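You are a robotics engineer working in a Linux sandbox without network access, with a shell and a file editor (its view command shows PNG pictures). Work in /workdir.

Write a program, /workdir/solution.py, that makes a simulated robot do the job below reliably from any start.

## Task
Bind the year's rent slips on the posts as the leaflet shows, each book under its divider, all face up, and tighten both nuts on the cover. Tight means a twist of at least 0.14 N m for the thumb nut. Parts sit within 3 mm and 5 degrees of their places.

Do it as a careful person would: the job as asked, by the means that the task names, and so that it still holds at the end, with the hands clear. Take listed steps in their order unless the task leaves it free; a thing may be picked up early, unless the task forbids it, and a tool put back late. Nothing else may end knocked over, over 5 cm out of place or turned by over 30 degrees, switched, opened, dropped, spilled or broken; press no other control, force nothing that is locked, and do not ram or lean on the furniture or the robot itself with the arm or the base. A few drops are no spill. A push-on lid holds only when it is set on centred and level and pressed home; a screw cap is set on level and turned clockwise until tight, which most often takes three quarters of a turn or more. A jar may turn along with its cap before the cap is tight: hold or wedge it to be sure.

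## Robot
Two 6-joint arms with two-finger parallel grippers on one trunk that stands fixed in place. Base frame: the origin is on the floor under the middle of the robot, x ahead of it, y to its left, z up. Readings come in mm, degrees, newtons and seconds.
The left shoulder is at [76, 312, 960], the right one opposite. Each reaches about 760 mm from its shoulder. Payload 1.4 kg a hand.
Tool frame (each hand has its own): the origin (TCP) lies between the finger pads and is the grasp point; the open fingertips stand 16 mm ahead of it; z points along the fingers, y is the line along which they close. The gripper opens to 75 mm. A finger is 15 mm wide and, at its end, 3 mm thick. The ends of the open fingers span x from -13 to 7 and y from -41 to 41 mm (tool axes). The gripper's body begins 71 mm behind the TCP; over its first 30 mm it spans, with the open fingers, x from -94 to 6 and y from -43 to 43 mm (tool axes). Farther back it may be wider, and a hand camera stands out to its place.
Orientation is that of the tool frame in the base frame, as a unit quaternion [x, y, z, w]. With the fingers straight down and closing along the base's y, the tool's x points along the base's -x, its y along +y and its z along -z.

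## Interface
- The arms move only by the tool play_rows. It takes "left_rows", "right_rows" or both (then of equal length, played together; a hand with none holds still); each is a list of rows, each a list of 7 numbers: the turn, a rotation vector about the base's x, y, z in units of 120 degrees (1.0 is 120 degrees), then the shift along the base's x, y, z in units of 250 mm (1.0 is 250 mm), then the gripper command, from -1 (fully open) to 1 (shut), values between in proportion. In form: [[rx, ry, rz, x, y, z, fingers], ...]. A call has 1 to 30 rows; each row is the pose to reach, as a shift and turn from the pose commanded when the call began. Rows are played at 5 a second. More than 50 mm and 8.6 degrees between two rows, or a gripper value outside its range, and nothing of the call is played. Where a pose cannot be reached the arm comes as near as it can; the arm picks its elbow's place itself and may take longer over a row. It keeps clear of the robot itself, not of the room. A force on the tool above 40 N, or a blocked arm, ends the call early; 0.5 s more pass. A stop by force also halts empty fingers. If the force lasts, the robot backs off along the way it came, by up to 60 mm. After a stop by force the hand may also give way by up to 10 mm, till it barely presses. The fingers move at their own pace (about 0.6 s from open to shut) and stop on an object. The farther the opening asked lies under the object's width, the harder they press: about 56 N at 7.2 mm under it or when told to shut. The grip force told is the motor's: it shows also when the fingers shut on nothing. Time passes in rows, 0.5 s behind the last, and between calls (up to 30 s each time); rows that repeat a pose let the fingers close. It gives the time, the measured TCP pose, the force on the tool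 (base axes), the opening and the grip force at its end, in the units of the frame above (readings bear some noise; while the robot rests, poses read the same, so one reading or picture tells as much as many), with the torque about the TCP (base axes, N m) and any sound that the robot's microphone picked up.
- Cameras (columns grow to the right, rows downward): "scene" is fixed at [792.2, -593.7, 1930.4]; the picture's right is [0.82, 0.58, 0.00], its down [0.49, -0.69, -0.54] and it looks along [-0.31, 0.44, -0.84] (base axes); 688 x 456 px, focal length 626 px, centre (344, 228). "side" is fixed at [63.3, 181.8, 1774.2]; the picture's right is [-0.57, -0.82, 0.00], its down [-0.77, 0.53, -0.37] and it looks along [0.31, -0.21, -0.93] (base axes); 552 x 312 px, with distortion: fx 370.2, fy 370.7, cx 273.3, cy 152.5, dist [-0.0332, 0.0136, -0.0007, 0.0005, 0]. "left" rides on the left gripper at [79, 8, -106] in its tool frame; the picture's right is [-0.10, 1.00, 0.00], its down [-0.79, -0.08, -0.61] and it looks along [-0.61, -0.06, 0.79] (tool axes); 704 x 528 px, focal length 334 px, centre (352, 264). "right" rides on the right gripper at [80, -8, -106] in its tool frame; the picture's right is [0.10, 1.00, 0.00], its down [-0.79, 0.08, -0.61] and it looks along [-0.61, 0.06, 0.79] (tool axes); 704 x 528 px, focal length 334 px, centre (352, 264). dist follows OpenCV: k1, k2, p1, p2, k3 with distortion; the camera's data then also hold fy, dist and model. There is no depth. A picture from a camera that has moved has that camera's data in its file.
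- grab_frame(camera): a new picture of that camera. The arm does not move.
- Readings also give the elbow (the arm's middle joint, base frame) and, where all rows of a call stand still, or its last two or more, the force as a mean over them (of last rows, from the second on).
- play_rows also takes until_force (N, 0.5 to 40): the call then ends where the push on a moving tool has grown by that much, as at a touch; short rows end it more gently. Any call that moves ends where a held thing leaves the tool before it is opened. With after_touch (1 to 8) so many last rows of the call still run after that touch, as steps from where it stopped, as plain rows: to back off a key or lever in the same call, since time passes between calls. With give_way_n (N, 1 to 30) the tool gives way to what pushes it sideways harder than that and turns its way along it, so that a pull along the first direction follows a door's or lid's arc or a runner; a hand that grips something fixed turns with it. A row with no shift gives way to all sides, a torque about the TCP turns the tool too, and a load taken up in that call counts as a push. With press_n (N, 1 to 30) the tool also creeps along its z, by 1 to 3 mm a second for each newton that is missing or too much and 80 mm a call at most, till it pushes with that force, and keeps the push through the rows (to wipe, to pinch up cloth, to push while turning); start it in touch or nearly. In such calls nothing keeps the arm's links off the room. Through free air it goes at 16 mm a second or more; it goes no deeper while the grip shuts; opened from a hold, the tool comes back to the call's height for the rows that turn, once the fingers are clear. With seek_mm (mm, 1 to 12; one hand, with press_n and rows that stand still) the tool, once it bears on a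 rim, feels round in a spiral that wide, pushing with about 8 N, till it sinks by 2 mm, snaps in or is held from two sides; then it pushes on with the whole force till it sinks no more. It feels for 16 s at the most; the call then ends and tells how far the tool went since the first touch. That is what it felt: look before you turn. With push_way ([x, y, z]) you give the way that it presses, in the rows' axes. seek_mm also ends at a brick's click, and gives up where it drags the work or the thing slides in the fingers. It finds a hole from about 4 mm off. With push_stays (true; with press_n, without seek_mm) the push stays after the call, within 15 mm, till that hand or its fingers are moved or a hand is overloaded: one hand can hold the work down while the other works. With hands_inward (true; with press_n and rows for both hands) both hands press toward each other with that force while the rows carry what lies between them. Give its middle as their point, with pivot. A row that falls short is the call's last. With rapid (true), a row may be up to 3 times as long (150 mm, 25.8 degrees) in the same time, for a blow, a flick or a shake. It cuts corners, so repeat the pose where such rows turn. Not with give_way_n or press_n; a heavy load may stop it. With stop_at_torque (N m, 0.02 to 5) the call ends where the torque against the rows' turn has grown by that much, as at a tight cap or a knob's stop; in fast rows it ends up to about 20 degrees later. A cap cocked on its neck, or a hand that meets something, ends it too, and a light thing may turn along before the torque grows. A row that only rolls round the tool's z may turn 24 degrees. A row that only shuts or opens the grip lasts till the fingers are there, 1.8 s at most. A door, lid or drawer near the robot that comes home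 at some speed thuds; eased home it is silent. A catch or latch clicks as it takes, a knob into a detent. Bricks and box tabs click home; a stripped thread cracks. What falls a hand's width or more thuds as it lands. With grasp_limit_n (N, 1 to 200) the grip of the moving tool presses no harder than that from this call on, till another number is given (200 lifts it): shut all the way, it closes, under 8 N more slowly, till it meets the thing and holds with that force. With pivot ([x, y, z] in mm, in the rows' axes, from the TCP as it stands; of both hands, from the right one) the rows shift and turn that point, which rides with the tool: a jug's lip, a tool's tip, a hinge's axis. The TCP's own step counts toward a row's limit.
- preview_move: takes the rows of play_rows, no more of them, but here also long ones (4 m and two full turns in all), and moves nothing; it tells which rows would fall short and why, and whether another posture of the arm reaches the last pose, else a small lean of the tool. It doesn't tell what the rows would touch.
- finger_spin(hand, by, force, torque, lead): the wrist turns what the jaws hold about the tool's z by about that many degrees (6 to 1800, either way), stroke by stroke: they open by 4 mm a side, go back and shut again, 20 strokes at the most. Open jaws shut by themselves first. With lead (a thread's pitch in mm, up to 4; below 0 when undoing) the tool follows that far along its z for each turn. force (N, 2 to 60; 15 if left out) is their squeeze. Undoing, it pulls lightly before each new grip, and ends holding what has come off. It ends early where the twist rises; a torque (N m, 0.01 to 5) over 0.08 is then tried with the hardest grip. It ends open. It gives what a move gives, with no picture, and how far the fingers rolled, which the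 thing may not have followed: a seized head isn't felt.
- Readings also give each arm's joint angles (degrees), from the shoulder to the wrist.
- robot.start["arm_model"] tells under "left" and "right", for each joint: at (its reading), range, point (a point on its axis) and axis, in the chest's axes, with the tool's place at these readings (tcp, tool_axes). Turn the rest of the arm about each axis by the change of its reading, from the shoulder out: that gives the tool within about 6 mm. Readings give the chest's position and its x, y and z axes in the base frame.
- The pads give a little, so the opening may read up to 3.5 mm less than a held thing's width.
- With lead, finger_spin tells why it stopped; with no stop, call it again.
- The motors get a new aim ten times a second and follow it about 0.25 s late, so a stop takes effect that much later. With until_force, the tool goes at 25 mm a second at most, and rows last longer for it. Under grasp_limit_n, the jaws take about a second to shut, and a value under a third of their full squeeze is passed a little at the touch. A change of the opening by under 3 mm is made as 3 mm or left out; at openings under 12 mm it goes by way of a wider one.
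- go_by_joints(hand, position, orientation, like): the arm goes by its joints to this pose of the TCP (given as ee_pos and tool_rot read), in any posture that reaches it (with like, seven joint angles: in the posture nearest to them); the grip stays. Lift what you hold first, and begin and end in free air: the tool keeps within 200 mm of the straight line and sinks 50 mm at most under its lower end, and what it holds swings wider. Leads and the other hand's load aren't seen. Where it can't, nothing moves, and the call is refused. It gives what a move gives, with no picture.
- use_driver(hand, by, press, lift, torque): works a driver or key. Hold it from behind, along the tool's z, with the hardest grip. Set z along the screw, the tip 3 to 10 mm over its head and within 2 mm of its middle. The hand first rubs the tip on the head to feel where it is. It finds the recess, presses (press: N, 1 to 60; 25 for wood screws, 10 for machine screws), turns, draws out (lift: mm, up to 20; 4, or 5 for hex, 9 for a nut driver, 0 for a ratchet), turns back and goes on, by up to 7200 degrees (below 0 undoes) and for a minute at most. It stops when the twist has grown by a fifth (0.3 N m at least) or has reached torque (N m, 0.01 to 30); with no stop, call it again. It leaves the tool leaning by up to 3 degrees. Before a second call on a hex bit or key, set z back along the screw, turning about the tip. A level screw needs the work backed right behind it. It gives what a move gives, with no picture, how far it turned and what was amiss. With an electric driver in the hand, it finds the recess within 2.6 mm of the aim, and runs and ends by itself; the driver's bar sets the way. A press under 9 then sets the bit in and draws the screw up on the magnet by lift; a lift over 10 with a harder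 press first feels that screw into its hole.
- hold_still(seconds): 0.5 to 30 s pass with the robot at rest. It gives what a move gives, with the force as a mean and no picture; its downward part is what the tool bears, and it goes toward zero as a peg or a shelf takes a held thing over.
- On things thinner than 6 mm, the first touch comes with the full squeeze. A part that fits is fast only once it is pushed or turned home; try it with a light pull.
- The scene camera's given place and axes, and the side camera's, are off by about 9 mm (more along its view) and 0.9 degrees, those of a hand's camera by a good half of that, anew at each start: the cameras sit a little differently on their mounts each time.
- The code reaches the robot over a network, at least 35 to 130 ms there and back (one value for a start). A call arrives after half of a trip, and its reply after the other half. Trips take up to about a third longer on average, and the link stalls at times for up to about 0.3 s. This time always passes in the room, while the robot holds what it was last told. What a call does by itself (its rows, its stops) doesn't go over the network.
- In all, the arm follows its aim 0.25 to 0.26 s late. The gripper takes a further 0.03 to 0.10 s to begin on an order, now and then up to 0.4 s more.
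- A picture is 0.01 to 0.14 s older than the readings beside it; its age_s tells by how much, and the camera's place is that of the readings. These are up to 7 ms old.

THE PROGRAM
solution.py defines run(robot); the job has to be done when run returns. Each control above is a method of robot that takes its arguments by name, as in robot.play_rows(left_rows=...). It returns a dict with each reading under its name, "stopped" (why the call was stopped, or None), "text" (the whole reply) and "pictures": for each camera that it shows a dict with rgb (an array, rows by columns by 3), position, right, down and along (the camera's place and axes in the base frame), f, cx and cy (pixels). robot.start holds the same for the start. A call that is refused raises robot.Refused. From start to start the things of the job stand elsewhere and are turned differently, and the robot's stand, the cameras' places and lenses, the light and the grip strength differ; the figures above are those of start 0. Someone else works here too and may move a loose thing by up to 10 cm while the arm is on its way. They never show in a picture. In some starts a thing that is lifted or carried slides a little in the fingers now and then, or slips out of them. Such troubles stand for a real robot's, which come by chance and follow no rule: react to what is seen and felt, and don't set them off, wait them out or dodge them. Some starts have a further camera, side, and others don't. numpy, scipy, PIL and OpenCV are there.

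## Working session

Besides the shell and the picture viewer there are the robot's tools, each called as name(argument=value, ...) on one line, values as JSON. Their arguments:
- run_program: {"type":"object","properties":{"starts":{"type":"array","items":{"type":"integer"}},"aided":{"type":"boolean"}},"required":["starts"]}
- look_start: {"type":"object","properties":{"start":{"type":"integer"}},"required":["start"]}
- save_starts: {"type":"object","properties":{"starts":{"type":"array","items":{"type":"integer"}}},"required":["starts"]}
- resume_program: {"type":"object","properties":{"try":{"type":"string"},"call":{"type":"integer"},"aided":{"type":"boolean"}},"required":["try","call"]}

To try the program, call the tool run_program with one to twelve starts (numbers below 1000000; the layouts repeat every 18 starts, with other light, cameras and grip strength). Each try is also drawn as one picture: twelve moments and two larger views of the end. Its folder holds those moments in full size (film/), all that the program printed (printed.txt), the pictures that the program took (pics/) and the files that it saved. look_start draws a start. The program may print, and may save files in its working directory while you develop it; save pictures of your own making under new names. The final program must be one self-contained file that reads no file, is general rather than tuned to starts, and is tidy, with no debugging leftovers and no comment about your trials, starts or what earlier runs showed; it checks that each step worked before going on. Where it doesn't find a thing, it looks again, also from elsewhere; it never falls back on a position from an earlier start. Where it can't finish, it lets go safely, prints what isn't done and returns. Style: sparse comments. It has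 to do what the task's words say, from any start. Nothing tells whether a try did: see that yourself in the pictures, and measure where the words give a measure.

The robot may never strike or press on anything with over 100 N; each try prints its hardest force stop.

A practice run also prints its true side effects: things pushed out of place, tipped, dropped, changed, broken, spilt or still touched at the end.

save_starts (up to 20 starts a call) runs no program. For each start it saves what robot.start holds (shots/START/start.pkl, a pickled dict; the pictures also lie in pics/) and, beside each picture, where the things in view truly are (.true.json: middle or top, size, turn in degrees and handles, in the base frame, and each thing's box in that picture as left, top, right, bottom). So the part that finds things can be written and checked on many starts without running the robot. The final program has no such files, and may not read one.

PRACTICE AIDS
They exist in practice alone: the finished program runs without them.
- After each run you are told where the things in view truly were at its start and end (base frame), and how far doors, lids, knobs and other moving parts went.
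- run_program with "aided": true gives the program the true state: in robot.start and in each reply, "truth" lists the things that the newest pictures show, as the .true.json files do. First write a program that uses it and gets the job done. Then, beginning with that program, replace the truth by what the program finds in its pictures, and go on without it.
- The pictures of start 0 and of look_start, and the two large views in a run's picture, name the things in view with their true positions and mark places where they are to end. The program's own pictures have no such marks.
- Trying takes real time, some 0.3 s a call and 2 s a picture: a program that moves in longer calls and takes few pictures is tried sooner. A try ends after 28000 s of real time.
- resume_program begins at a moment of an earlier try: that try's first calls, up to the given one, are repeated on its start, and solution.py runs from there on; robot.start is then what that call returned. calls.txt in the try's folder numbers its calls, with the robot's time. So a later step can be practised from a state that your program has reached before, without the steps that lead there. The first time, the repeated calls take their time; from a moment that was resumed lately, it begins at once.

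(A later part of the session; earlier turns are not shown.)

run_program(starts=[5], aided=true)

```text
start 5: the program ran to its end; ended at 38 s after 106 calls; force stops 0; side effects: none; picture: runs/022_start5/film.png
truly, at the start (base frame, mm): yellow slip book middle [537.0, 175.0, 757.0], turned -88.0 degrees; yellow divider middle [321.0, -300.0, 754.0], turned -91.0 degrees; green slip book middle [321.0, 19.0, 757.0], turned -92.0 degrees; green divider middle [537.0, -300.0, 754.0], turned -88.0 degrees; blue slip book middle [321.0, -139.0, 757.0], turned -89.0 degrees; blue divider middle [429.0, 170.0, 754.0], turned -92.0 degrees; red slip book middle [429.0, -295.0, 757.0], turned -91.0 degrees; red divider middle [321.0, 170.0, 754.0], turned -89.0 degrees; binder cover middle [541.0, 10.0, 755.0], turned -90.0 degrees; thumb nut middle [242.0, -62.0, 736.0], turned -90.0 degrees; thumb nut middle [455.0, -156.0, 751.0], turned -86.0 degrees; post binder middle [437.0, -60.0, 777.0], turned -90.0 degrees; binder work board middle [429.0, -60.0, 741.0], turned -90.0 degrees
truly, at the end (base frame, mm): yellow slip book middle [537.0, 175.0, 757.0], turned -88.0 degrees; yellow divider middle [321.0, -300.0, 754.0], turned -91.0 degrees; green slip book middle [321.0, 19.0, 757.0], turned -92.0 degrees; green divider middle [537.0, -300.0, 754.0], turned -88.0 degrees; blue slip book middle [321.0, -139.0, 757.0], turned -89.0 degrees; blue divider middle [429.0, 170.0, 754.0], turned -92.0 degrees; red slip book middle [429.0, -295.0, 757.0], turned -91.0 degrees; red divider middle [321.0, 170.0, 754.0], turned -89.0 degrees; binder cover middle [541.0, 10.0, 755.0], turned -90.0 degrees; thumb nut middle [242.0, -62.0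, 736.0], turned -90.0 degrees; thumb nut middle [455.0, -156.0, 751.0], turned -86.0 degrees; post binder middle [437.0, -60.0, 777.0], turned -90.0 degrees; binder work board middle [429.0, -60.0, 741.0], turned -90.0 degrees; rent binder leaflet middle [748.0, -37.0, 863.0], turned -77.0 degrees
```

```bash
cd /workdir; tail -n +13 runs/022_start5/log.txt | cut -c1-260 | head -20; head -3 runs/022_start5/prev.txt | cut -c1-500; python3 - <<'E'
import re
for l in open('/workdir/runs/022_start5/prev.txt'):
    h,rest=l.split(']',1)
    t=re.sub(r'\s+',' ',rest)
    if 'short' in t and 'no row' not in t.lower() or 'REF' in t: print(h+']',t[:170])
E
```

```text
3 nut 0.73 [ 465. -161.  757.]
3 nut 0.69 [270. -80. 757.]
4 TEXT right joints allow a turn about the tool's z of: [180.0, -60.0]
5   see n=953 sh=0.89 err=[ 0.1 -0.1 -0.1 -0.   0.   0. ] 
6   see n=936 sh=0.88 err=[ 0.1 -0.   0.   0.   0.   0. ] 
7 TEXT right joints allow a turn about the tool's z of: [160.0, -90.0]
8 TEXT left joints allow a turn about the tool's z of: [70.0, -160.0]
8 AIM [ 0.2  1.3 -1.6  1.1  0.3 -0.6]
10   see n=1032 sh=0.91 err=[ 0.1  0.1 -0.4  0.   0.1  0.1] 
11   see n=1018 sh=0.89 err=[ 0.1 -0.   0.   0.   0.   0. ] 
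11 [-0.4  0.4  0.3  2.6  0.6  1.9] [18.7 -4.3  0.3]
11 [ 0.   0.2  0.1  1.  -1.8 -1.7] [ 19.1 -10.8   0.1]
12 TEXT left joints allow a turn about the tool's z of: [110.0, -130.0]
13   see n=787 sh=0.86 err=[ 0.4  0.7 -0.6  0.3  0.  -0. ] 
14 TEXT left joints allow a turn about the tool's z of: [80.0, -160.0]
15 TEXT right joints allow a turn about the tool's z of: [120.0, -120.0]
16   see n=584 sh=0.77 err=[-0.4  0.2 -0.3 -0.2 -0.1  0.1] 
left -180 0 -27 [  71.   42.  103.   32.   89. -111.] left hand would fall short: row 1, 2 (row 1: the arm would meet the robot's body; short by 12.0 mm and 16.0 degrees; no clear posture reaches the last pose from here)
left -180 20 -50 [  80.   43.  110.   20.  109. -103.] left hand would fall short: row 1, 2 (row 1: the arm would meet the robot's body; short by 44.0 mm and 55.0 degrees; no clear posture reaches the last pose from here)
left -180 30 -69 [  84.   45.  111.   16.  119. -100.] left hand would fall short: row 1, 2 (row 1: the arm would meet the robot's body; short by 54.0 mm and 65.0 degrees; no clear posture reaches the last pose from here)
left -180 0 -27 [  71.   42.  103.   32.   89. -111.]  left hand would fall short: row 1, 2 (row 1: the arm would meet the robot's body; short by 12.0 mm and 16.0 degrees; no clear posture reaches the last pose from here) 
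left -180 20 -50 [  80.   43.  110.   20.  109. -103.]  left hand would fall short: row 1, 2 (row 1: the arm would meet the robot's body; short by 44.0 mm and 55.0 degrees; no clear posture reaches the last pose from here) 
left -180 30 -69 [  84.   45.  111.   16.  119. -100.]  left hand would fall short: row 1, 2 (row 1: the arm would meet the robot's body; short by 54.0 mm and 65.0 degrees; no clear posture reaches the last pose from here) 
left -180 38 -90 [ 86.  49. 111.  14. 127. -97.]  left hand would fall short: row 1, 2 (row 1: the arm would meet the robot's body; short by 57.0 mm and 68.0 degrees; no clear posture reaches the last pose from here) 
left -150 -20 -6 [ 62.  43.  98.  34.  69. -90.]  left hand would fall short: row 2 (row 2: the arm would meet the robot's body; short by 40.0 mm and 0.0 degrees; no clear posture reaches the last pose from here; it doe
left -150 0 -36 [ 71.  45.  96.  35.  89. -81.]  left hand would fall short: row 1, 2 (row 1: the arm would meet the robot's body; short by 16.0 mm and 16.0 degrees; no clear posture reaches the last pose from here) 
left -150 20 -57 [ 79.  53.  88.  42. 108. -72.]  left hand would fall short: row 1, 2 (row 1: the arm would meet the robot's body; short by 40.0 mm and 37.0 degrees; no clear posture reaches the last pose from here) 
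left -150 30 -69 [ 82.  59.  81.  48. 117. -67.]  left hand would fall short: row 1, 2 (row 1: the arm would meet the robot's body; short by 46.0 mm and 42.0 degrees; no clear posture reaches the last pose from here) 
left -150 38 -90 [ 85.  65.  75.  54. 123. -62.]  left hand would fall short: row 1, 2 (row 1: the arm would meet the robot's body; short by 49.0 mm and 45.0 degrees; no clear posture reaches the last pose from here) 
left -120 -20 -1 [ 63.  40. 106.  20.  72. -58.]  left hand would fall short: row 2 (row 2: the arm would meet the robot's body; short by 45.0 mm and 0.0 degrees; no clear posture reaches the last pose from here; it doe
left -120 0 -18 [ 70.  49.  88.  39.  89. -52.]  left hand would fall short: row 1, 2 (row 1: the arm would meet the robot's body; short by 10.0 mm and 7.0 degrees; no clear posture reaches the last pose from here; it 
left -120 20 -39 [ 76.  65.  64.  62. 103. -45.]  left hand would fall short: row 1, 2 (row 1: the arm would meet the robot's body; short by 28.0 mm and 18.0 degrees; no clear posture reaches the last pose from here) 
left -120 30 -46 [ 78.  77.  45.  77. 109. -41.]  left hand would fall short: row 1, 2 (row 1: the arm would meet the robot's body; short by 31.0 mm and 20.0 degrees; no clear posture reaches the last pose from here) 
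left -60 -42 -30 [ 66.  31. 137. -34.  93.   3.]  left hand would fall short: row 1, 2 (row 1: the arm would meet the robot's body; short by 9.0 mm and 4.0 degrees; no clear posture reaches the last pose from here; it d
left -60 -20 -20 [  65.   37.  112.    8.   91.    3.]  left hand would fall short: row 2 (row 2: the arm would meet the robot's body; short by 53.0 mm and 0.0 degrees; no clear posture reaches the last pose from here; it doe
left -60 20 23 [ 64.  82.  30.  84.  88.   2.]  left hand would fall short: row 1 (row 1: joint 4 at its end (1 is at the shoulder); short by 10.0 mm and 2.0 degrees; another posture of the arm reaches the last pose) 
left -30 -42 -80 [ 74.  33. 130. -20. 117.  33.]  left hand would fall short: row 1, 2 (row 1: the arm would meet the robot's body; short by 21.0 mm and 11.0 degrees; no clear posture reaches the last pose from here) 
left -30 -20 -55 [  67.   38.  109.   13.  101.   33.]  left hand would fall short: row 2 (row 2: the arm would meet the robot's body; short by 43.0 mm and 0.0 degrees; no clear posture reaches the last pose from here; it doe
left -30 0 -15 [ 62.  51.  85.  41.  89.  29.]  left hand would fall short: row 2 (row 2: the arm would meet the robot's body; short by 9.0 mm and 0.0 degrees; no clear posture reaches the last pose from here; it does
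left 0 -42 -90 [  77.   40.  112.   13.  130.   71.]  left hand would fall short: row 1, 2 (row 1: the arm would meet the robot's body; short by 22.0 mm and 16.0 degrees; no clear posture reaches the last pose from here) 
left 0 -20 -55 [  68.   41.  104.   24.  108.   64.]  left hand would fall short: row 2 (row 2: the arm would meet the robot's body; short by 39.0 mm and 0.0 degrees; no clear posture reaches the last pose from here; it doe
left 0 0 -15 [ 60.  48.  91.  38.  89.  57.]  left hand would fall short: row 2 (row 2: the arm would meet the robot's body; short by 5.0 mm and 0.0 degrees; no clear posture reaches the last pose from here; it does
left 0 38 66 [ 49.  80.  43.  81.  62.  40.]  left hand would fall short: row 1 (row 1: joint 4 at its end (1 is at the shoulder); short by 39.0 mm and 36.0 degrees; another posture of the arm reaches the last pose)
left 30 -42 -80 [  77.   53.   86.   52.  129.  110.]  left hand would fall short: row 1, 2 (row 1: the arm would meet the robot's body; short by 22.0 mm and 23.0 degrees; no clear posture reaches the last pose from here) 
left 30 -20 -55 [  68.   45.   96.   39.  109.   96.]  left hand would fall short: row 2 (row 2: the arm would meet the robot's body; short by 35.0 mm and 0.0 degrees; no clear posture reaches the last pose from here; it doe
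right -180 20 -50 [  74.   28.  142.    3.  111. -105.]  right hand would fall short: row 1, 2 (row 1: the arm would meet the robot's body; short by 42.0 mm and 61.0 degrees; no clear posture reaches the last pose from here) 
right -180 30 -69 [  80.   32.  144.   -3.  121. -100.]  right hand would fall short: row 1, 2 (row 1: the arm would meet the robot's body; short by 46.0 mm and 65.0 degrees; no clear posture reaches the last pose from here) 
right -180 38 -89 [ 84.  37. 143.  -7. 129. -96.]  right hand would fall short: row 1, 2 (row 1: the arm would meet the robot's body; short by 48.0 mm and 68.0 degrees; no clear posture reaches the last pose from here) 
right -30 -42 -79 [  71.   34.  124.   31.  133.  107.]  right hand would fall short: row 1, 2 (row 1: the arm would meet the robot's body; short by 23.0 mm and 22.0 degrees; no clear posture reaches the last pose from here) 
right -30 -20 -54 [  58.   27.  129.   22.  112.   90.]  right hand would fall short: row 2 (row 2: the arm would meet the robot's body; short by 44.0 mm and 0.0 degrees; no clear posture reaches the last pose from here; it do
right -30 0 -15 [  46.   30.  126.   22.   92.   78.]  right hand would fall short: row 2 (row 2: the arm would meet the robot's body; short by 9.0 mm and 0.0 degrees; no clear posture reaches the last pose from here; it doe
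right 0 -42 -89 [ 71.  24. 144.  -7. 131.  67.]  right hand would fall short: row 1, 2 (row 1: the arm would meet the robot's body; short by 22.0 mm and 16.0 degrees; no clear posture reaches the last pose from here) 
right 0 -20 -54 [  58.   24.  135.    9.  108.   58.]  right hand would fall short: row 2 (row 2: the arm would meet the robot's body; short by 45.0 mm and 0.0 degrees; no clear posture reaches the last pose from here; it do
right 0 0 -15 [  48.   33.  121.   25.   92.   50.]  right hand would fall short: row 2 (row 2: the arm would meet the robot's body; short by 10.0 mm and 0.0 degrees; no clear posture reaches the last pose from here; it do
right 30 -42 -79 [ 64.  22. 159. -39. 113.  28.]  right hand would fall short: row 1, 2 (row 1: the arm would meet the robot's body; short by 21.0 mm and 11.0 degrees; no clear posture reaches the last pose from here; i
right 30 -20 -54 [ 56.  22. 139.  -1. 100.  27.]  right hand would fall short: row 2 (row 2: the arm would meet the robot's body; short by 46.0 mm and 0.0 degrees; no clear posture reaches the last pose from here; it do
right 30 0 -15 [  51.   35.  117.   27.   92.   23.]  right hand would fall short: row 2 (row 2: the arm would meet the robot's body; short by 10.0 mm and 0.0 degrees; no clear posture reaches the last pose from here; it do
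right 60 -42 -29 [ 52.  22. 162. -47.  86.  -4.]  right hand would fall short: row 1, 2 (row 1: the arm would meet the robot's body; short by 16.0 mm and 8.0 degrees; no clear posture reaches the last pose from here; it
right 60 -20 -19 [ 54.  22. 140.  -3.  90.  -4.]  right hand would fall short: row 2 (row 2: the arm would meet the robot's body; short by 34.0 mm and 0.0 degrees; no clear posture reaches the last pose from here; it do
right 120 -20 0 [ 51.  25. 133.  13.  73. -66.]  right hand would fall short: row 2 (row 2: the arm would meet the robot's body; short by 43.0 mm and 0.0 degrees; no clear posture reaches the last pose from here; it do
right 120 0 -18 [ 62.  32. 123.  24.  92. -56.]  right hand would fall short: row 1, 2 (row 1: the arm would meet the robot's body; short by 10.0 mm and 8.0 degrees; no clear posture reaches the last pose from here; it
right 120 20 -38 [ 70.  44. 108.  40. 107. -46.]  right hand would fall short: row 1, 2 (row 1: the arm would meet the robot's body; short by 20.0 mm and 16.0 degrees; no clear posture reaches the last pose from here; i
right 120 30 -45 [ 73.  51. 100.  49. 113. -41.]  right hand would fall short: row 1, 2 (row 1: the arm would meet the robot's body; short by 22.0 mm and 17.0 degrees; no clear posture reaches the last pose from here; i
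right 120 38 -53 [ 75.  58.  92.  57. 118. -36.]  right hand would fall short: row 1, 2 (row 1: the arm would meet the robot's body; short by 22.0 mm and 19.0 degrees; no clear posture reaches the last pose from here; i
right 150 -20 -5 [ 50.  29. 126.  27.  72. -98.]  right hand would fall short: row 2 (row 2: the arm would meet the robot's body; short by 40.0 mm and 0.0 degrees; no clear posture reaches the last pose from here; it do
right 150 0 -36 [ 63.  29. 129.  21.  92. -85.]  right hand would fall short: row 1, 2 (row 1: the arm would meet the robot's body; short by 15.0 mm and 17.0 degrees; no clear posture reaches the last pose from here; i
right 150 20 -56 [ 74.  36. 125.  23. 111. -73.]  right hand would fall short: row 1, 2 (row 1: the arm would meet the robot's body; short by 34.0 mm and 39.0 degrees; no clear posture reaches the last pose from here) 
right 150 30 -69 [ 79.  41. 121.  27. 120. -67.]  right hand would fall short: row 1, 2 (row 1: the arm would meet the robot's body; short by 37.0 mm and 41.0 degrees; no clear posture reaches the last pose from here) 
right 150 38 -89 [ 82.  47. 117.  31. 127. -61.]  right hand would fall short: row 1, 2 (row 1: the arm would meet the robot's body; short by 39.0 mm and 43.0 degrees; no clear posture reaches the last pose from here) 
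```

```bash
cd /workdir/dev; wc -l *.py; cat build.py; cat geo.py kin.py
```

```text
    11 build.py
   162 carry.py
    24 cls0.py
    50 dbg.py
   242 desk.py
     5 dm.py
    30 e1.py
    17 e10.py
    21 e11.py
    38 e2.py
    47 e3.py
    43 e4.py
    14 e5.py
    11 e6.py
    34 e7.py
    46 e8.py
    17 e9.py
     4 ed.py
    86 geo.py
   203 hand.py
    69 job.py
    88 kin.py
    21 kit.py
    26 ld.py
    21 mont.py
   227 nuts.py
   171 parts.py
   121 plates.py
    27 sum.py
    23 t1.py
    28 t10.py
     8 t11.py
    28 t12.py
    23 t13.py
    15 t14.py
    19 t15.py
     9 t16.py
     8 t17.py
    22 t18.py
    16 t19.py
    19 t2.py
    30 t20.py
    11 t21.py
    13 t22.py
    17 t23.py
    17 t24.py
    21 t25.py
    30 t26.py
    29 t27.py
    13 t28.py
    14 t29.py
    37 t3.py
    31 t30.py
    14 t4.py
    12 t5.py
    16 t6.py
    81 t7.py
    20 t8.py
    59 t9.py
   267 vis.py
   231 vis_old.py
    16 x.py
  3073 total
import sys,re
args=sys.argv[1:]; final='final' in args
resume=[a for a in args if ':' in a]; extra=[a for a in args if ':' not in a and a!='final']
out=[]
for m in 'geo kin vis parts hand desk carry plates nuts job'.split()+([] if final else ['dbg'])+extra:
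    s=open(f'/workdir/dev/{m}.py').read()
    s=re.sub(r'^from (geo|vis|kin|kit|parts|desk|job|nuts|plates|hand|carry) import \*\n','',s,flags=re.M)
    out.append(s.strip('\n')+'\n')
s='\n\n'.join(out)
if resume: s=s.replace('RESUME=None','RESUME=%r'%(resume[0].split(':'),))
open('/workdir/solution.py','w').write(s)
import time

import cv2
import numpy as np
from scipy.spatial.transform import Rotation as Rot

UP = np.array([0., 0., 1.])


def rot(v):
    return Rot.from_rotvec(np.asarray(v, float), degrees=True).as_matrix()


def rotvec(R):
    return Rot.from_matrix(R).as_rotvec(degrees=True)


def rz(a):
    return rot([0, 0, a])


def unit(v):
    return v / np.linalg.norm(v, axis=-1, keepdims=True)


def norm(v):
    return float(np.linalg.norm(v))


def wrap(a, period=360.):
    return (a + period / 2) % period - period / 2


def bearing(v):
    return float(np.degrees(np.arctan2(v[1], v[0])))


def angle(a, b):
    return float(np.degrees(np.arccos(np.clip(unit(a) @ unit(b), -1, 1))))


class Pose:
    """A rigid motion; millimetres and degrees throughout."""

    def __init__(self, p=(0, 0, 0), R=None):
        self.p = np.array(p, float)
        self.R = np.eye(3) if R is None else np.array(R, float)

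    def __matmul__(self, o):
        return Pose(self.p + self.R @ o.p, self.R @ o.R)

    def __call__(self, pts):
        return np.asarray(pts, float) @ self.R.T + self.p

    @property
    def inv(self):
        return Pose(-self.R.T @ self.p, self.R.T)

    @property
    def yaw(self):
        return float(np.degrees(np.arctan2(self.R[1, 0] - self.R[0, 1], self.R[0, 0] + self.R[1, 1])))

    @property
    def tilt(self):
        return angle(self.R[:, 2], UP)

    def shifted(self, d):
        return Pose(self.p + d, self.R)

    def turned(self, v, about=None):
        c = self.p if about is None else np.asarray(about, float)
        R = rot(v)
        return Pose(c + R @ (self.p - c), R @ self.R)

    def toward(self, o, s):
        return self.stepped(s * self.step_to(o))

    def step_to(self, o):
        return np.r_[o.p - self.p, rotvec(o.R @ self.R.T)]

    def stepped(self, step):
        return self.turned(step[3:]).shifted(step[:3])

    def gap(self, o):
        step = self.step_to(o)
        return norm(step[:3]), norm(step[3:])
from geo import *


BAR_FRONT, BAR_TOP = 165., 872.
BULK = np.array([(100, y, -110) for y in (-22, 22)] +
                [(x, y, z) for x in (-94, 6) for y in (-45, 45) for z in (-71, -120, -166)])


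class Chain:
    """One arm's kinematics: a turning base, three parallel joints and a two-axis wrist."""

    def __init__(self, start, hand):
        model = start['arm_model'][hand]
        used = [0, 1, 3, 4, 5, 6]
        at = np.array(model['at'])[used]
        self.limits = np.array(model['range'])[used]
        points = np.array(model['point'])[used] + start['chest position']
        axes = unit(np.array(model['axis'])[used])
        tool = Pose(np.add(model['tcp'], start['chest position']),
                    Rot.from_matrix(np.transpose(model['tool_axes'])).as_matrix())
        for j in range(5, -1, -1):
            back = Pose().turned(-at[j] * axes[j], points[j])
            points[j + 1:], axes[j + 1:], tool = back(points[j + 1:]), axes[j + 1:] @ back.R.T, back @ tool
        self.axes = axes.round()
        self.side = -self.axes[0, 2]
        self.base = points[0]
        self.shoulder = np.array([points[1, 0] - self.base[0], points[1, 2]])
        self.upper, self.fore = (points[2] - points[1])[[0, 2]], (points[3] - points[2])[[0, 2]]
        self.link = points[4, 2] - points[3, 2]
        wrist = np.array([points[3, 0], self.base[1], points[4, 2]])
        points[4] = points[5] = wrist
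        points[1:4, 1] = self.base[1]
        self.points, self.zero = points, Pose(tool.p, tool.R.round())
        self.wrist = self.zero.inv(wrist)

    def forward(self, q):
        pose = self.zero
        for j in range(5, -1, -1):
            pose = pose.turned(q[j] * self.axes[j], self.points[j])
        return pose

    def inverse(self, pose):
        """Joint angles for a pose, and by how many millimetres the arm could reach farther."""
        w = pose(self.wrist) - [*self.base[:2], 0]
        heading = bearing(w)
        R = rz(-heading) @ pose.R
        slope = np.arctan2(R[0, 2], R[2, 2]) % (2 * np.pi)
        swing = np.degrees(np.arccos(np.clip(-self.side * R[1, 2], -1, 1)))
        d = np.array([np.hypot(w[0], w[1]), w[2]]) - self.shoulder - self.link * np.array([np.sin(slope), np.cos(slope)])
        a, b, c = norm(self.upper), norm(self.fore), norm(d)
        bend = np.arccos(np.clip((c * c - a * a - b * b) / (2 * a * b), -1, 1))
        lift = np.arctan2(*d) - np.arctan2(b * np.sin(bend), a + b * np.cos(bend)) - np.arctan2(*self.upper)
        elbow = bend - np.arctan2(*self.fore) + np.arctan2(*self.upper)
        rest = (rot([0, np.degrees(slope), 0]) @ rot(swing * self.axes[4])).T @ R @ self.zero.R.T
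        roll = np.degrees(np.arctan2(rest[0, 2], rest[0, 0]))
        return np.array([-self.side * heading, *np.degrees([lift, elbow, slope - lift - elbow]), swing, roll]), a + b - c


class Arm:
    """A chain whose joint readings and foot are a little off; by how much is learnt from one look per posture."""
    SPREAD = np.array([1., 1., 1., 2.5, 2.5, 2.5, 25., 25., 4.])
    NOISE = np.array([1.5, 1.5, 1.5, .3, .3, .3])

    def __init__(self, chain):
        self.chain, self.offsets, self.shift, self.looks = chain, np.zeros(6), np.zeros(3), []

    def forward(self, q):
        return self.chain.forward(q + self.offsets).shifted(self.shift)

    def inverse(self, pose):
        q, spare = self.chain.inverse(pose.shifted(-self.shift))
        return q - self.offsets, spare

    def slack(self, pose):
        """The least room left at a pose, in any joint or to the robot's crossbar; below zero it is out of reach."""
        q, spare = self.inverse(pose)
        room = np.minimum(q - self.chain.limits[:, 0], self.chain.limits[:, 1] - q)
        x, _, z = (pose(BULK) - self.shift).T
        return min(room.min(), spare - 6., np.maximum(x - BAR_FRONT, z - BAR_TOP).min())

    def learn(self, q, pose):
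        expected = self.forward(q)
        J = np.column_stack([100 * expected.step_to(self.forward(q + .01 * e)) for e in np.eye(6)] + [np.eye(6, 3)])
        seen = expected.step_to(pose) + J @ np.r_[self.offsets, self.shift]
        self.looks = [look for look in self.looks if np.abs(look[0] - q).max() > 8]
        self.looks.append((q, J * self.SPREAD / self.NOISE[:, None], seen / self.NOISE))
        A, b = (np.concatenate([look[i] for look in self.looks]) for i in (1, 2))
        self.offsets, self.shift = np.split(self.SPREAD * np.linalg.solve(A.T @ A + np.eye(9), A.T @ b), [6])
```

```bash
cd /workdir/dev; cat hand.py desk.py
```

```text
from kin import *
from parts import *

DOWN = np.diag([-1., 1., -1.])
OPEN = 75.
FRICTION = np.array([.3, .9, .5, .35, .42, .33])
TIPS = np.array([(-5.05, 0, 14.5), (5.64, 0, 16)])
FINGER = np.array([(-46.7, .36, -41.9), (-19.4, .15, -1.6), (-5.05, 0, 14.5), (5.64, .74, 16), (6.43, 2.66, 16),
                   (6.95, 7.72, -14), (7, 10.94, -21), (7.3, 23.6, -52)])
FINGER_HULLS = ([(7, 0, 16), (7, 3, 16), (-5, 0, 14.5), (7.5, 0, -16), (7.5, 8, -16), (-30, 0, -16)],
                [(7.5, 0, -16), (7.5, 8, -16), (-30, 0, -16), (7.5, 24, -54), (7.5, 24, -70), (6, 0, -70), (-70, 0, -70)])
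PALM = [(6, -42, -64), (6, 42, -64), (-10, -50, -100), (-10, 50, -100)]


class Mishap(Exception):
    """A step went wrong and may be tried again."""


def facing(yaw, pitch=0.):
    return rz(yaw) @ DOWN @ rot([0, pitch, 0])


def gripper_points(gap):
    """Points on the underside of the fingers, the palm and the camera."""
    cuts = ((16, 5, 3), (14.5, -5, 3), (7, -12, 4), (-2, -19.5, 5.5), (-16, -30, 8.5), (-30, -39, 15), (-45, -50, 21))
    fingers = [(x, side * (gap / 2 + y), z) for z, rear, thick in cuts for x in np.linspace(rear, 7, 4)
               for y in (0, thick) for side in (-1, 1)]
    camera = [(x, y, z) for x, z in ((62, -104), (74, -92), (92, -94), (100, -110)) for y in (-22, -7, 7, 22)]
    return np.concatenate([fingers, grid(-94, 6, -43, 43, 14) - 71 * UP, camera])


def fingers_body(gap):
    P, T, N = [], [], []
    for side in (-1, 1):
        line = (FINGER + [0, gap / 2, 0]) * [1, side, 1]
        for i, n in ((0, 10), (1, 8), (3, 2), (4, 12), (6, 10)):
            P += [line[i] + s * (line[i + 1] - line[i]) for s in (np.arange(n) + .5) / n]
            T += [unit(line[i + 1] - line[i])] * n
            N += [[.7, 0, .7] if i == 3 else [0, side * np.sign(i - 3), 0]] * n
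    return Body([Edges('finger', np.array(P), np.array(T), np.array(N, float))])


class Hand:
    """An arm with its gripper and camera. Poses are true ones: the readings, corrected by the latest look."""

    def __init__(self, robot, name):
        self.robot, self.name, self.chain = robot, name, Chain(robot.start, name)
        self.arm = Arm(self.chain)
        self.note(robot.start)
        self.aim, self.opening, self.error = self.read, OPEN, np.zeros(6)
        self.mount = self.nominal = self.read.inv @ View(robot.start['pictures'][name]).given
        self.calibrated, self.load, self.held, self.gain = False, None, None, None

    def note(self, reply):
        self.read = Pose(reply[self.name + '_ee_pos'], Rot.from_quat(reply[self.name + '_tool_rot']).as_matrix())
        self.gap, self.reply = reply[self.name + '_finger_gap'], reply

    @property
    def q(self):
        return self.chain.inverse(self.read)[0]

    @property
    def pose(self):
        return self.arm.forward(self.q).stepped(self.error)

    @property
    def camera(self):
        return self.pose @ self.mount

    def joints(self, pose):
        return self.arm.inverse(pose.stepped(-self.error))[0]

    def slack(self, pose):
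        return self.arm.slack(pose)

    def heading(self, point):
        return bearing(point[:2] - self.chain.base[:2])

    def within_reach(self, pose, margin=3.):
        """The pose, drawn toward the arm's foot as far as needed."""
        inward = unit(np.r_[self.chain.base[:2] - pose.p[:2], 0])
        tries = [pose.shifted(d * inward) for d in range(0, 200, 4)]
        return next((p for p in tries if self.slack(p) >= margin), pose)

    def play(self, aims, **options):
        """Plays commanded poses; tells whether all of them were played."""
        command = float(np.clip(1 - 2 * self.opening / OPEN, -1, 1))
        for i in range(0, len(aims), 30):
            rows = [[*map(float, rotvec(a.R @ self.aim.R.T) / 120), *map(float, (a.p - self.aim.p) / 250), command]
                    for a in aims[i:i + 30]]
            self.note(self.robot.play_rows(**{self.name + '_rows': rows}, **options))
            short = self.reply['stopped'] or 'out of reach' in self.reply['text']
            self.aim = self.read if short else aims[i:i + 30][-1]
            if short:
                log('STOP', self.reply['stopped'], self.reply[self.name + '_wrist_force'])
            if self.load is not None and self.gap < self.load.width - 12:
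                raise Mishap(f'the {self.load.name} slipped out of the fingers')
            if short:
                return False
        return True

    def run(self, qs, **options):
        """Plays commanded joint angles, with rows put in between where a step is too long."""
        aims, last, pace = [], self.aim, 3 if options.get('rapid') else 1
        for q in qs:
            q = np.clip(q, self.chain.limits[:, 0] + .3, self.chain.limits[:, 1] - .3)
            pose = self.chain.forward(q)
            far, turn = last.gap(pose)
            n = int(max(far / 46, turn / 8) / pace) + 1
            aims += [last.toward(pose, (i + 1) / n) for i in range(n)]
            last = pose
        return self.play(aims, **options)

    def follow(self, qs, **options):
        """Moves through joint angles, leading each joint by its friction."""
        last, aims = self.q, []
        lead = np.clip(self.chain.inverse(self.aim)[0] - last, -FRICTION, FRICTION)
        for q in qs:
            lead = np.clip(lead + 5 * (q - last), -FRICTION, FRICTION)
            aims.append(q + lead)
            last = q
        return self.run(aims, **options)

    def glide(self, *goals, step=20., **options):
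        """Moves in straight lines, easing into the last goal."""
        poses, last = [], self.pose
        for goal in goals:
            far, turn = last.gap(goal)
            n = int(max(far / step, turn / 6)) + 1
            poses += [last.toward(goal, (i + 1) / n) for i in range(n)]
            last = goal
        poses[-1:] = [(poses[-2] if len(poses) > 1 else self.pose).toward(last, s) for s in (.6, .9, 1.)]
        return self.follow([self.joints(p) for p in poses], **options)

    def travel(self, goal, floor):
        """Goes by joints, with the fingers above the height floor on the way."""
        qs, self.error = [self.q], np.zeros(6)
        for pose in (self.pose, goal):
            if pose.p[2] < floor - 5:
                qs.append(self.joints(self.within_reach(Pose([*pose.p[:2], floor], pose.R))))
        qs.append(self.joints(goal))
        path = []
        for a, b in zip(qs, qs[1:]):
            dense = np.linspace(a, b, 9)
            poses = [self.chain.forward(q) for q in dense]
            far, turn = 8 * np.max([p.gap(o) for p, o in zip(poses, poses[1:])], 0)
            path += list(np.linspace(a, b, int(max(far / 36, turn / 7)) + 2)[1:])
        before = path[-2] if len(path) > 1 else qs[0]
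        if self.follow(path[:-1] + [before + s * (path[-1] - before) for s in (.6, .9, 1.)]):
            self.check_aim()

    def check_aim(self):
        """In free air the arm rests within its friction of the aim; if not, the aim is set anew."""
        if (np.abs(self.chain.inverse(self.aim)[0] - self.q) > 1.5 * FRICTION + .6).any():
            log('AIM', self.chain.inverse(self.aim)[0] - self.q)
            self.aim = self.read
            self.note(self.robot.go_by_joints(hand=self.name, position=self.read.p.tolist(),
                                              orientation=Rot.from_matrix(self.read.R).as_quat().tolist(),
                                              like=self.reply[self.name + '_joint angles']))

    def rise(self, height):
        self.glide(self.within_reach(self.pose.shifted(max(height - self.pose.p[2], 0) * UP)), step=15)

    def grip(self, opening, **options):
        self.opening = opening
        self.play([self.aim] * 2, **options)
        return self.gap

    def release(self):
        load, self.load = self.load, None
        self.grip(load.opening)

    def look(self):
        """A picture from the hand's camera, with the gripper marked as hidden."""
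        view = View(self.robot.grab_frame(camera=self.name)['pictures'][self.name], self.gain)
        self.gain, self.read = view.gain, view.given @ self.nominal.inv
        if not self.calibrated and self.gap > 60:
            self.calibrate(view)
        margin, to_cam = 4 if self.calibrated else 30, self.mount.inv
        for side in (-1, 1):
            for hull in FINGER_HULLS:
                view.hide(to_cam((np.array(hull) + [0, self.gap / 2, 0]) * [1, side, 1]), margin)
        view.hide(to_cam(PALM), margin)
        return view

    def calibrate(self, view):
        """Finds how the camera really sits on the hand from the outline of the fingers."""
        body, dark = fingers_body(self.gap), view.mask('finger')
        g = np.arange(-13.5, 13.6, 1.5)
        shifts = np.array([(x, y, z) for x in g for y in g for z in g[::2]])
        score = -.02 * (shifts ** 2).sum(1)
        for P, weight in ((body.P - 1.5 * body.N, 1), (body.P + 2.5 * body.N, -1)):
            score += weight * view.at(dark, view.pixel(self.nominal.inv(P) - shifts[:, None])).sum(1)
        cam = Pose(self.nominal(shifts[score.argmax()]), self.nominal.R)
        fit = Fit(view, cam, [Thing('fingers', body, Pose())], spread=(4, 4, 4, .3, .3, .3), reaches=(8, 5, 3, 2))
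        if fit.share > .6:
            self.mount, self.calibrated = fit.cam, True

    def correct(self, cam, sure):
        tool = cam @ self.mount.inv
        if sure:
            self.arm.learn(self.q, tool)
        self.error = self.arm.forward(self.q).step_to(tool)
from hand import *

CLEAR = BOARD_Z + BASE_THICK + POST_HEIGHT + 42


class Unfinished(Exception):
    """The job cannot go on."""


class Desk:
    """What is known of the board and the things on it, kept up to date from the pictures."""

    def __init__(self, robot):
        self.robot = robot
        self.hands = [Hand(robot, name) for name in ('left', 'right')]
        self.plates = [Plate(kind, c) for c in COLOURS for kind in ('book', 'divider')] + [Plate('cover', 'dark')]
        self.nuts = [Nut(), Nut()]
        self.binder = Thing('binder', binder_body())
        self.board = Thing('board', board_body(), ways=np.array([1., 0, 0, 0, 0, .2]))
        self.rests, self.stack, self.working = [], [], None

    @property
    def things(self):
        loads = [hand.load for hand in self.hands]
        return [t for t in (self.binder, self.board, *self.plates, *self.nuts, *self.rests)
                if t.pose is not None and t not in loads]

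    @property
    def free_rests(self):
        lying = [t.pose.p for t in self.things if t in self.plates and t not in self.stack]
        return [r for r in self.rests if all((np.abs(r.pose.inv(p)[:2]) > 2 * HALF - 4).any() for p in lying)]

    @property
    def marks(self):
        unseen = set(self.stack[:-1] + self.rests) - set(self.free_rests)
        return [t for t in self.things if t not in unseen]

    def blocked(self, P, *without):
        """Whether any of these points lies in or under something."""
        if P[:, 2].min() < TABLE_Z + .3:
            return True
        eye = P.mean(0) + 1e4 * UP
        for thing in self.things:
            if thing not in without and (thing is self.board or norm(thing.pose.p[:2] - eye[:2]) < 220):
                if thing.body.covers(thing.pose.inv(eye), thing.pose.inv(P), 2., 1.).any():
                    return True
        return False

    def use(self, hand):
        """Moves the other hand out of the way."""
        if self.working not in (None, hand):
            self.park(self.working)
        self.working = hand

    def park(self, hand):
        hand.travel(Pose(hand.arm.shift + [260, np.sign(hand.chain.base[1]) * 460, 950], DOWN), CLEAR + 20)
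        if self.working is hand:
            self.working = None

    def picture(self, camera):
        return View(self.robot.grab_frame(camera=camera)['pictures'][camera])

    def spot(self, view, cam, thing, yaws=range(-180, 180, 10)):
        """How well, and where, a thing shows best in a view if it lies flat."""
        hidden = view.hidden.copy()
        if thing in self.nuts:
            for other in self.things:
                if other in self.plates + self.nuts and other is not thing:
                    view.hide(cam.inv(other.pose(other.corners)), 2)
        top = BOARD_Z + (BASE_THICK if thing is self.binder else thing.thick + RAISE * (thing in self.plates))
        plan = Plan(view, cam, top - 4 * (thing in self.nuts))
        score, pose = plan.best(thing.body, [0] if thing in self.nuts else yaws, self.board.pose)
        view.hidden = hidden
        return score, Pose([*pose.p[:2], top], pose.R)

    def overview(self, view, cam):
        """Adds the things that are still missing and show well in a view."""
        missing = [t for t in (self.binder, *self.plates, *self.nuts) if t.pose is None]
        for thing in missing:
            score, pose = self.spot(view, cam, thing, range(-8, 9, 4))
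            log(thing.name, score, pose.p)
            if score > (.45 if thing in self.nuts else .7):
                thing.pose = pose
            if self.binder.pose is None:
                return
            self.board.pose = self.binder.pose @ Pose([-8, 0, -BASE_THICK])
        found = [t for t in missing if t.pose is not None and t not in self.nuts]
        marks = self.marks
        if found:
            fit = Fit(view, cam, marks, [t.ways * t.give for t in marks], (9, 9, 9, .9, .9, .9), reaches=(5, 3, 2))
        for thing in found:
            thing.pose = fit.poses[thing]
            if thing is self.binder:
                thing.give, self.board.pose = 0., thing.pose @ Pose([-8, 0, -BASE_THICK])
            else:
                self.rests.append(Thing('rest', rest_body(), thing.pose.shifted(-thing.thick * UP), 4.))

    def weigh_load(self, hand, view):
        """Finds how the load sits in the hand, and hides it in the view."""
        load = Thing('load', hand.load.body, hand.pose @ hand.held)
        give = (3, 3, 3, 5, 5, 3) if hand.load in self.plates else (1.5, 1.5, .5, .7, .7, 0)
        fits = []
        for reaches in ((3, 2, 2), (7, 3, 2), (24, 12, 6, 3, 2)):
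            if not fits or fits[-1].share < .85:
                fits.append(Fit(view, hand.camera, [load], give, reaches=reaches))
        fit = max(fits, key=lambda f: f.count)
        trace('inhand', fit)
        if fit.share > .5:
            hand.held = hand.pose.inv @ fit.poses[load]
        view.hide((hand.mount.inv @ hand.held)(hand.load.corners), 4)

    def find_camera(self, hand, gives):
        """Fits a hand's camera to its picture, near where the arm is thought to be and then farther from there."""
        view, marks, known = hand.view, self.marks, len(hand.arm.looks)
        expected = hand.arm.forward(hand.q).stepped(hand.error / 2) @ hand.mount
        best = None
        for span in (0, 2, 5) if known else (12, 6):
            cam = sweep(view, expected, marks, span) if span else expected
            spread = (25, 25, 10, 5, 5, 4) if not known else (6, 6, 5, 1.2, 1.2, 1.2) if span or known < 3 else (3, 3, 3, .5, .5, .5)
            fit = Fit(view, cam, marks, gives, spread, self.stack[:-1], (24, 14, 7, 3, 2) if span else (14, 7, 3, 2))
            far, turn = expected.gap(fit.cam)
            if (known < 3 or far < 20 and turn < 3) and (best is None or fit.count > best.count):
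                best = fit
            trace('fit', best or fit)
            if best and best.share > .7:
                break
        return best if best and best.count > 40 and best.share > .5 else None

    def observe(self, hand, loose=()):
        """Looks with a hand's camera: finds how its load sits, where the hand truly is, and where loose things lie."""
        hand.view = hand.look()
        if hand.load is not None:
            self.weigh_load(hand, hand.view)
        marks = self.marks
        fit = self.find_camera(hand, [t.ways * (max(t.give, 6.) if t in loose else t.give) for t in marks])
        if fit is None:
            return None
        hand.correct(fit.cam, fit.count > 300 and fit.share > .75)
        for thing in marks:
            count, share = fit.support(thing)
            free = thing.ways > 0
            give = (fit.doubts[thing][free] / thing.ways[free]).max() + .0012 * norm(thing.pose.p - fit.cam.p)
            if count > 15 and share > .5 and (thing in loose or give < .8 * thing.give):
                thing.pose, thing.give = fit.poses[thing], give
        return fit

    def visit(self, point, height=150.):
        """Brings a hand's camera over a point; gives the hand, which has not looked yet."""
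        options = []
        for hand in self.hands:
            for pitch in (10, -5, -20):
                for turn in (-80, -40, 0, 40, 80):
                    wanted = Pose([*point[:2], BOARD_Z + height], facing(hand.heading(point) + turn, pitch))
                    pose = hand.within_reach(wanted, 6)
                    if hand.slack(pose) > 3:
                        effort = norm(pose.p - wanted.p) + .6 * abs(pitch - 10) + 15 * (hand is not self.working)
                        options.append((effort + .1 * pose.gap(hand.pose)[1], hand, pose))
        if not options:
            return None
        _, hand, pose = min(options, key=lambda o: o[0])
        self.use(hand)
        hand.opening = OPEN
        hand.travel(pose, CLEAR + 20)
        return hand

    def survey(self):
        """Finds the binder and the parts, and each hand's true place."""
        for hand in self.hands:
            self.park(hand)
        for view in (self.picture('scene'), View(self.robot.start['pictures']['scene'])):
            self.overview(view, view.given)
        for y in (0, -150, 150):
            if self.binder.pose is None and (hand := self.visit(np.array([450., y]), 220)):
                self.overview(hand.look(), hand.camera)
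        if self.binder.pose is None:
            raise Unfinished('the binder was not found')
        for rest in self.rests:
            rest.pose.R = self.binder.pose.R
        for hand, yaw in zip(self.hands[::-1], (90, -90)):
            self.use(hand)
            hand.travel(hand.within_reach(self.binder.pose @ Pose([0, 0, 150], facing(yaw)), 12), CLEAR + 20)
            self.observe(hand)
            self.observe(hand)
            for other in self.hands:
                other.arm.shift = other.arm.shift if other.arm.looks else hand.arm.shift

    def inspect(self, hand, thing, guess):
        """Works out from a hand's last picture how a thing near the pose guess lies, at whatever slant."""
        view, cam, best = hand.view, hand.camera, (0, None)
        for turn in thing.attitudes:
            trial = Thing(thing.name, thing.body, guess @ Pose().turned(turn, thing.middle))
            fit = Fit(view, cam, [trial], 15 * thing.askew, reaches=(24, 14, 7, 3, 2, 2))
            score = fit.count * fit.share * thing.likeness(view, cam, fit.poses[trial])
            if fit.share > .55 and score > best[0]:
                best = score, fit.poses[trial]
        log('inspect', thing.name, best[0], best[1] and pr(self.binder.pose.inv @ best[1]), best[1] and best[1].tilt)
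        if best[0] > 28:
            thing.pose, thing.give, thing.ways = best[1], 3., thing.askew
        return best[0] > 28

    def sights(self):
        """Views of the table from one place after another."""
        if self.working is not None:
            self.observe(self.working)
            yield self.working.view, self.working.camera
        for camera in ('scene', 'side'):
            if camera in self.robot.start['pictures']:
                if self.working is not None:
                    self.park(self.working)
                view, marks = self.picture(camera), self.marks
                yield view, Fit(view, sweep(view, view.given, marks, 3), marks, 0, (9, 9, 9, .9, .9, .9), reaches=(7, 3, 2)).cam
        for x, y in ((0, 0), (-100, -200), (100, -200), (100, 200), (-100, 200), (-180, 0), (0, -380), (0, 380)):
            hand = self.visit(self.board.pose([x, y, 0]), 230)
            if hand:
                self.observe(hand)
                yield hand.view, hand.camera

    def guesses(self, thing, last):
        if last is not None:
            yield last
        for view, cam in self.sights():
            score, guess = self.spot(view, cam, thing)
            log('locate', thing.name, score, guess.p)
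            if score > .35:
                yield guess

    def locate(self, thing):
        """Finds from close by how a thing lies, where it was last seen or wherever else it shows."""
        last, thing.pose = thing.pose, None
        for guess in self.guesses(thing, last):
            for _ in range(2):
                point = guess.p
                hand = self.visit(point, 110)
                if hand is None:
                    break
                self.observe(hand)
                score, guess = self.spot(hand.view, hand.camera, thing)
                if score < .3:
                    break
                if norm(guess.p - point) < 50 and self.inspect(hand, thing, guess):
                    return
        raise Unfinished(f'the {thing.name} was not found')
```

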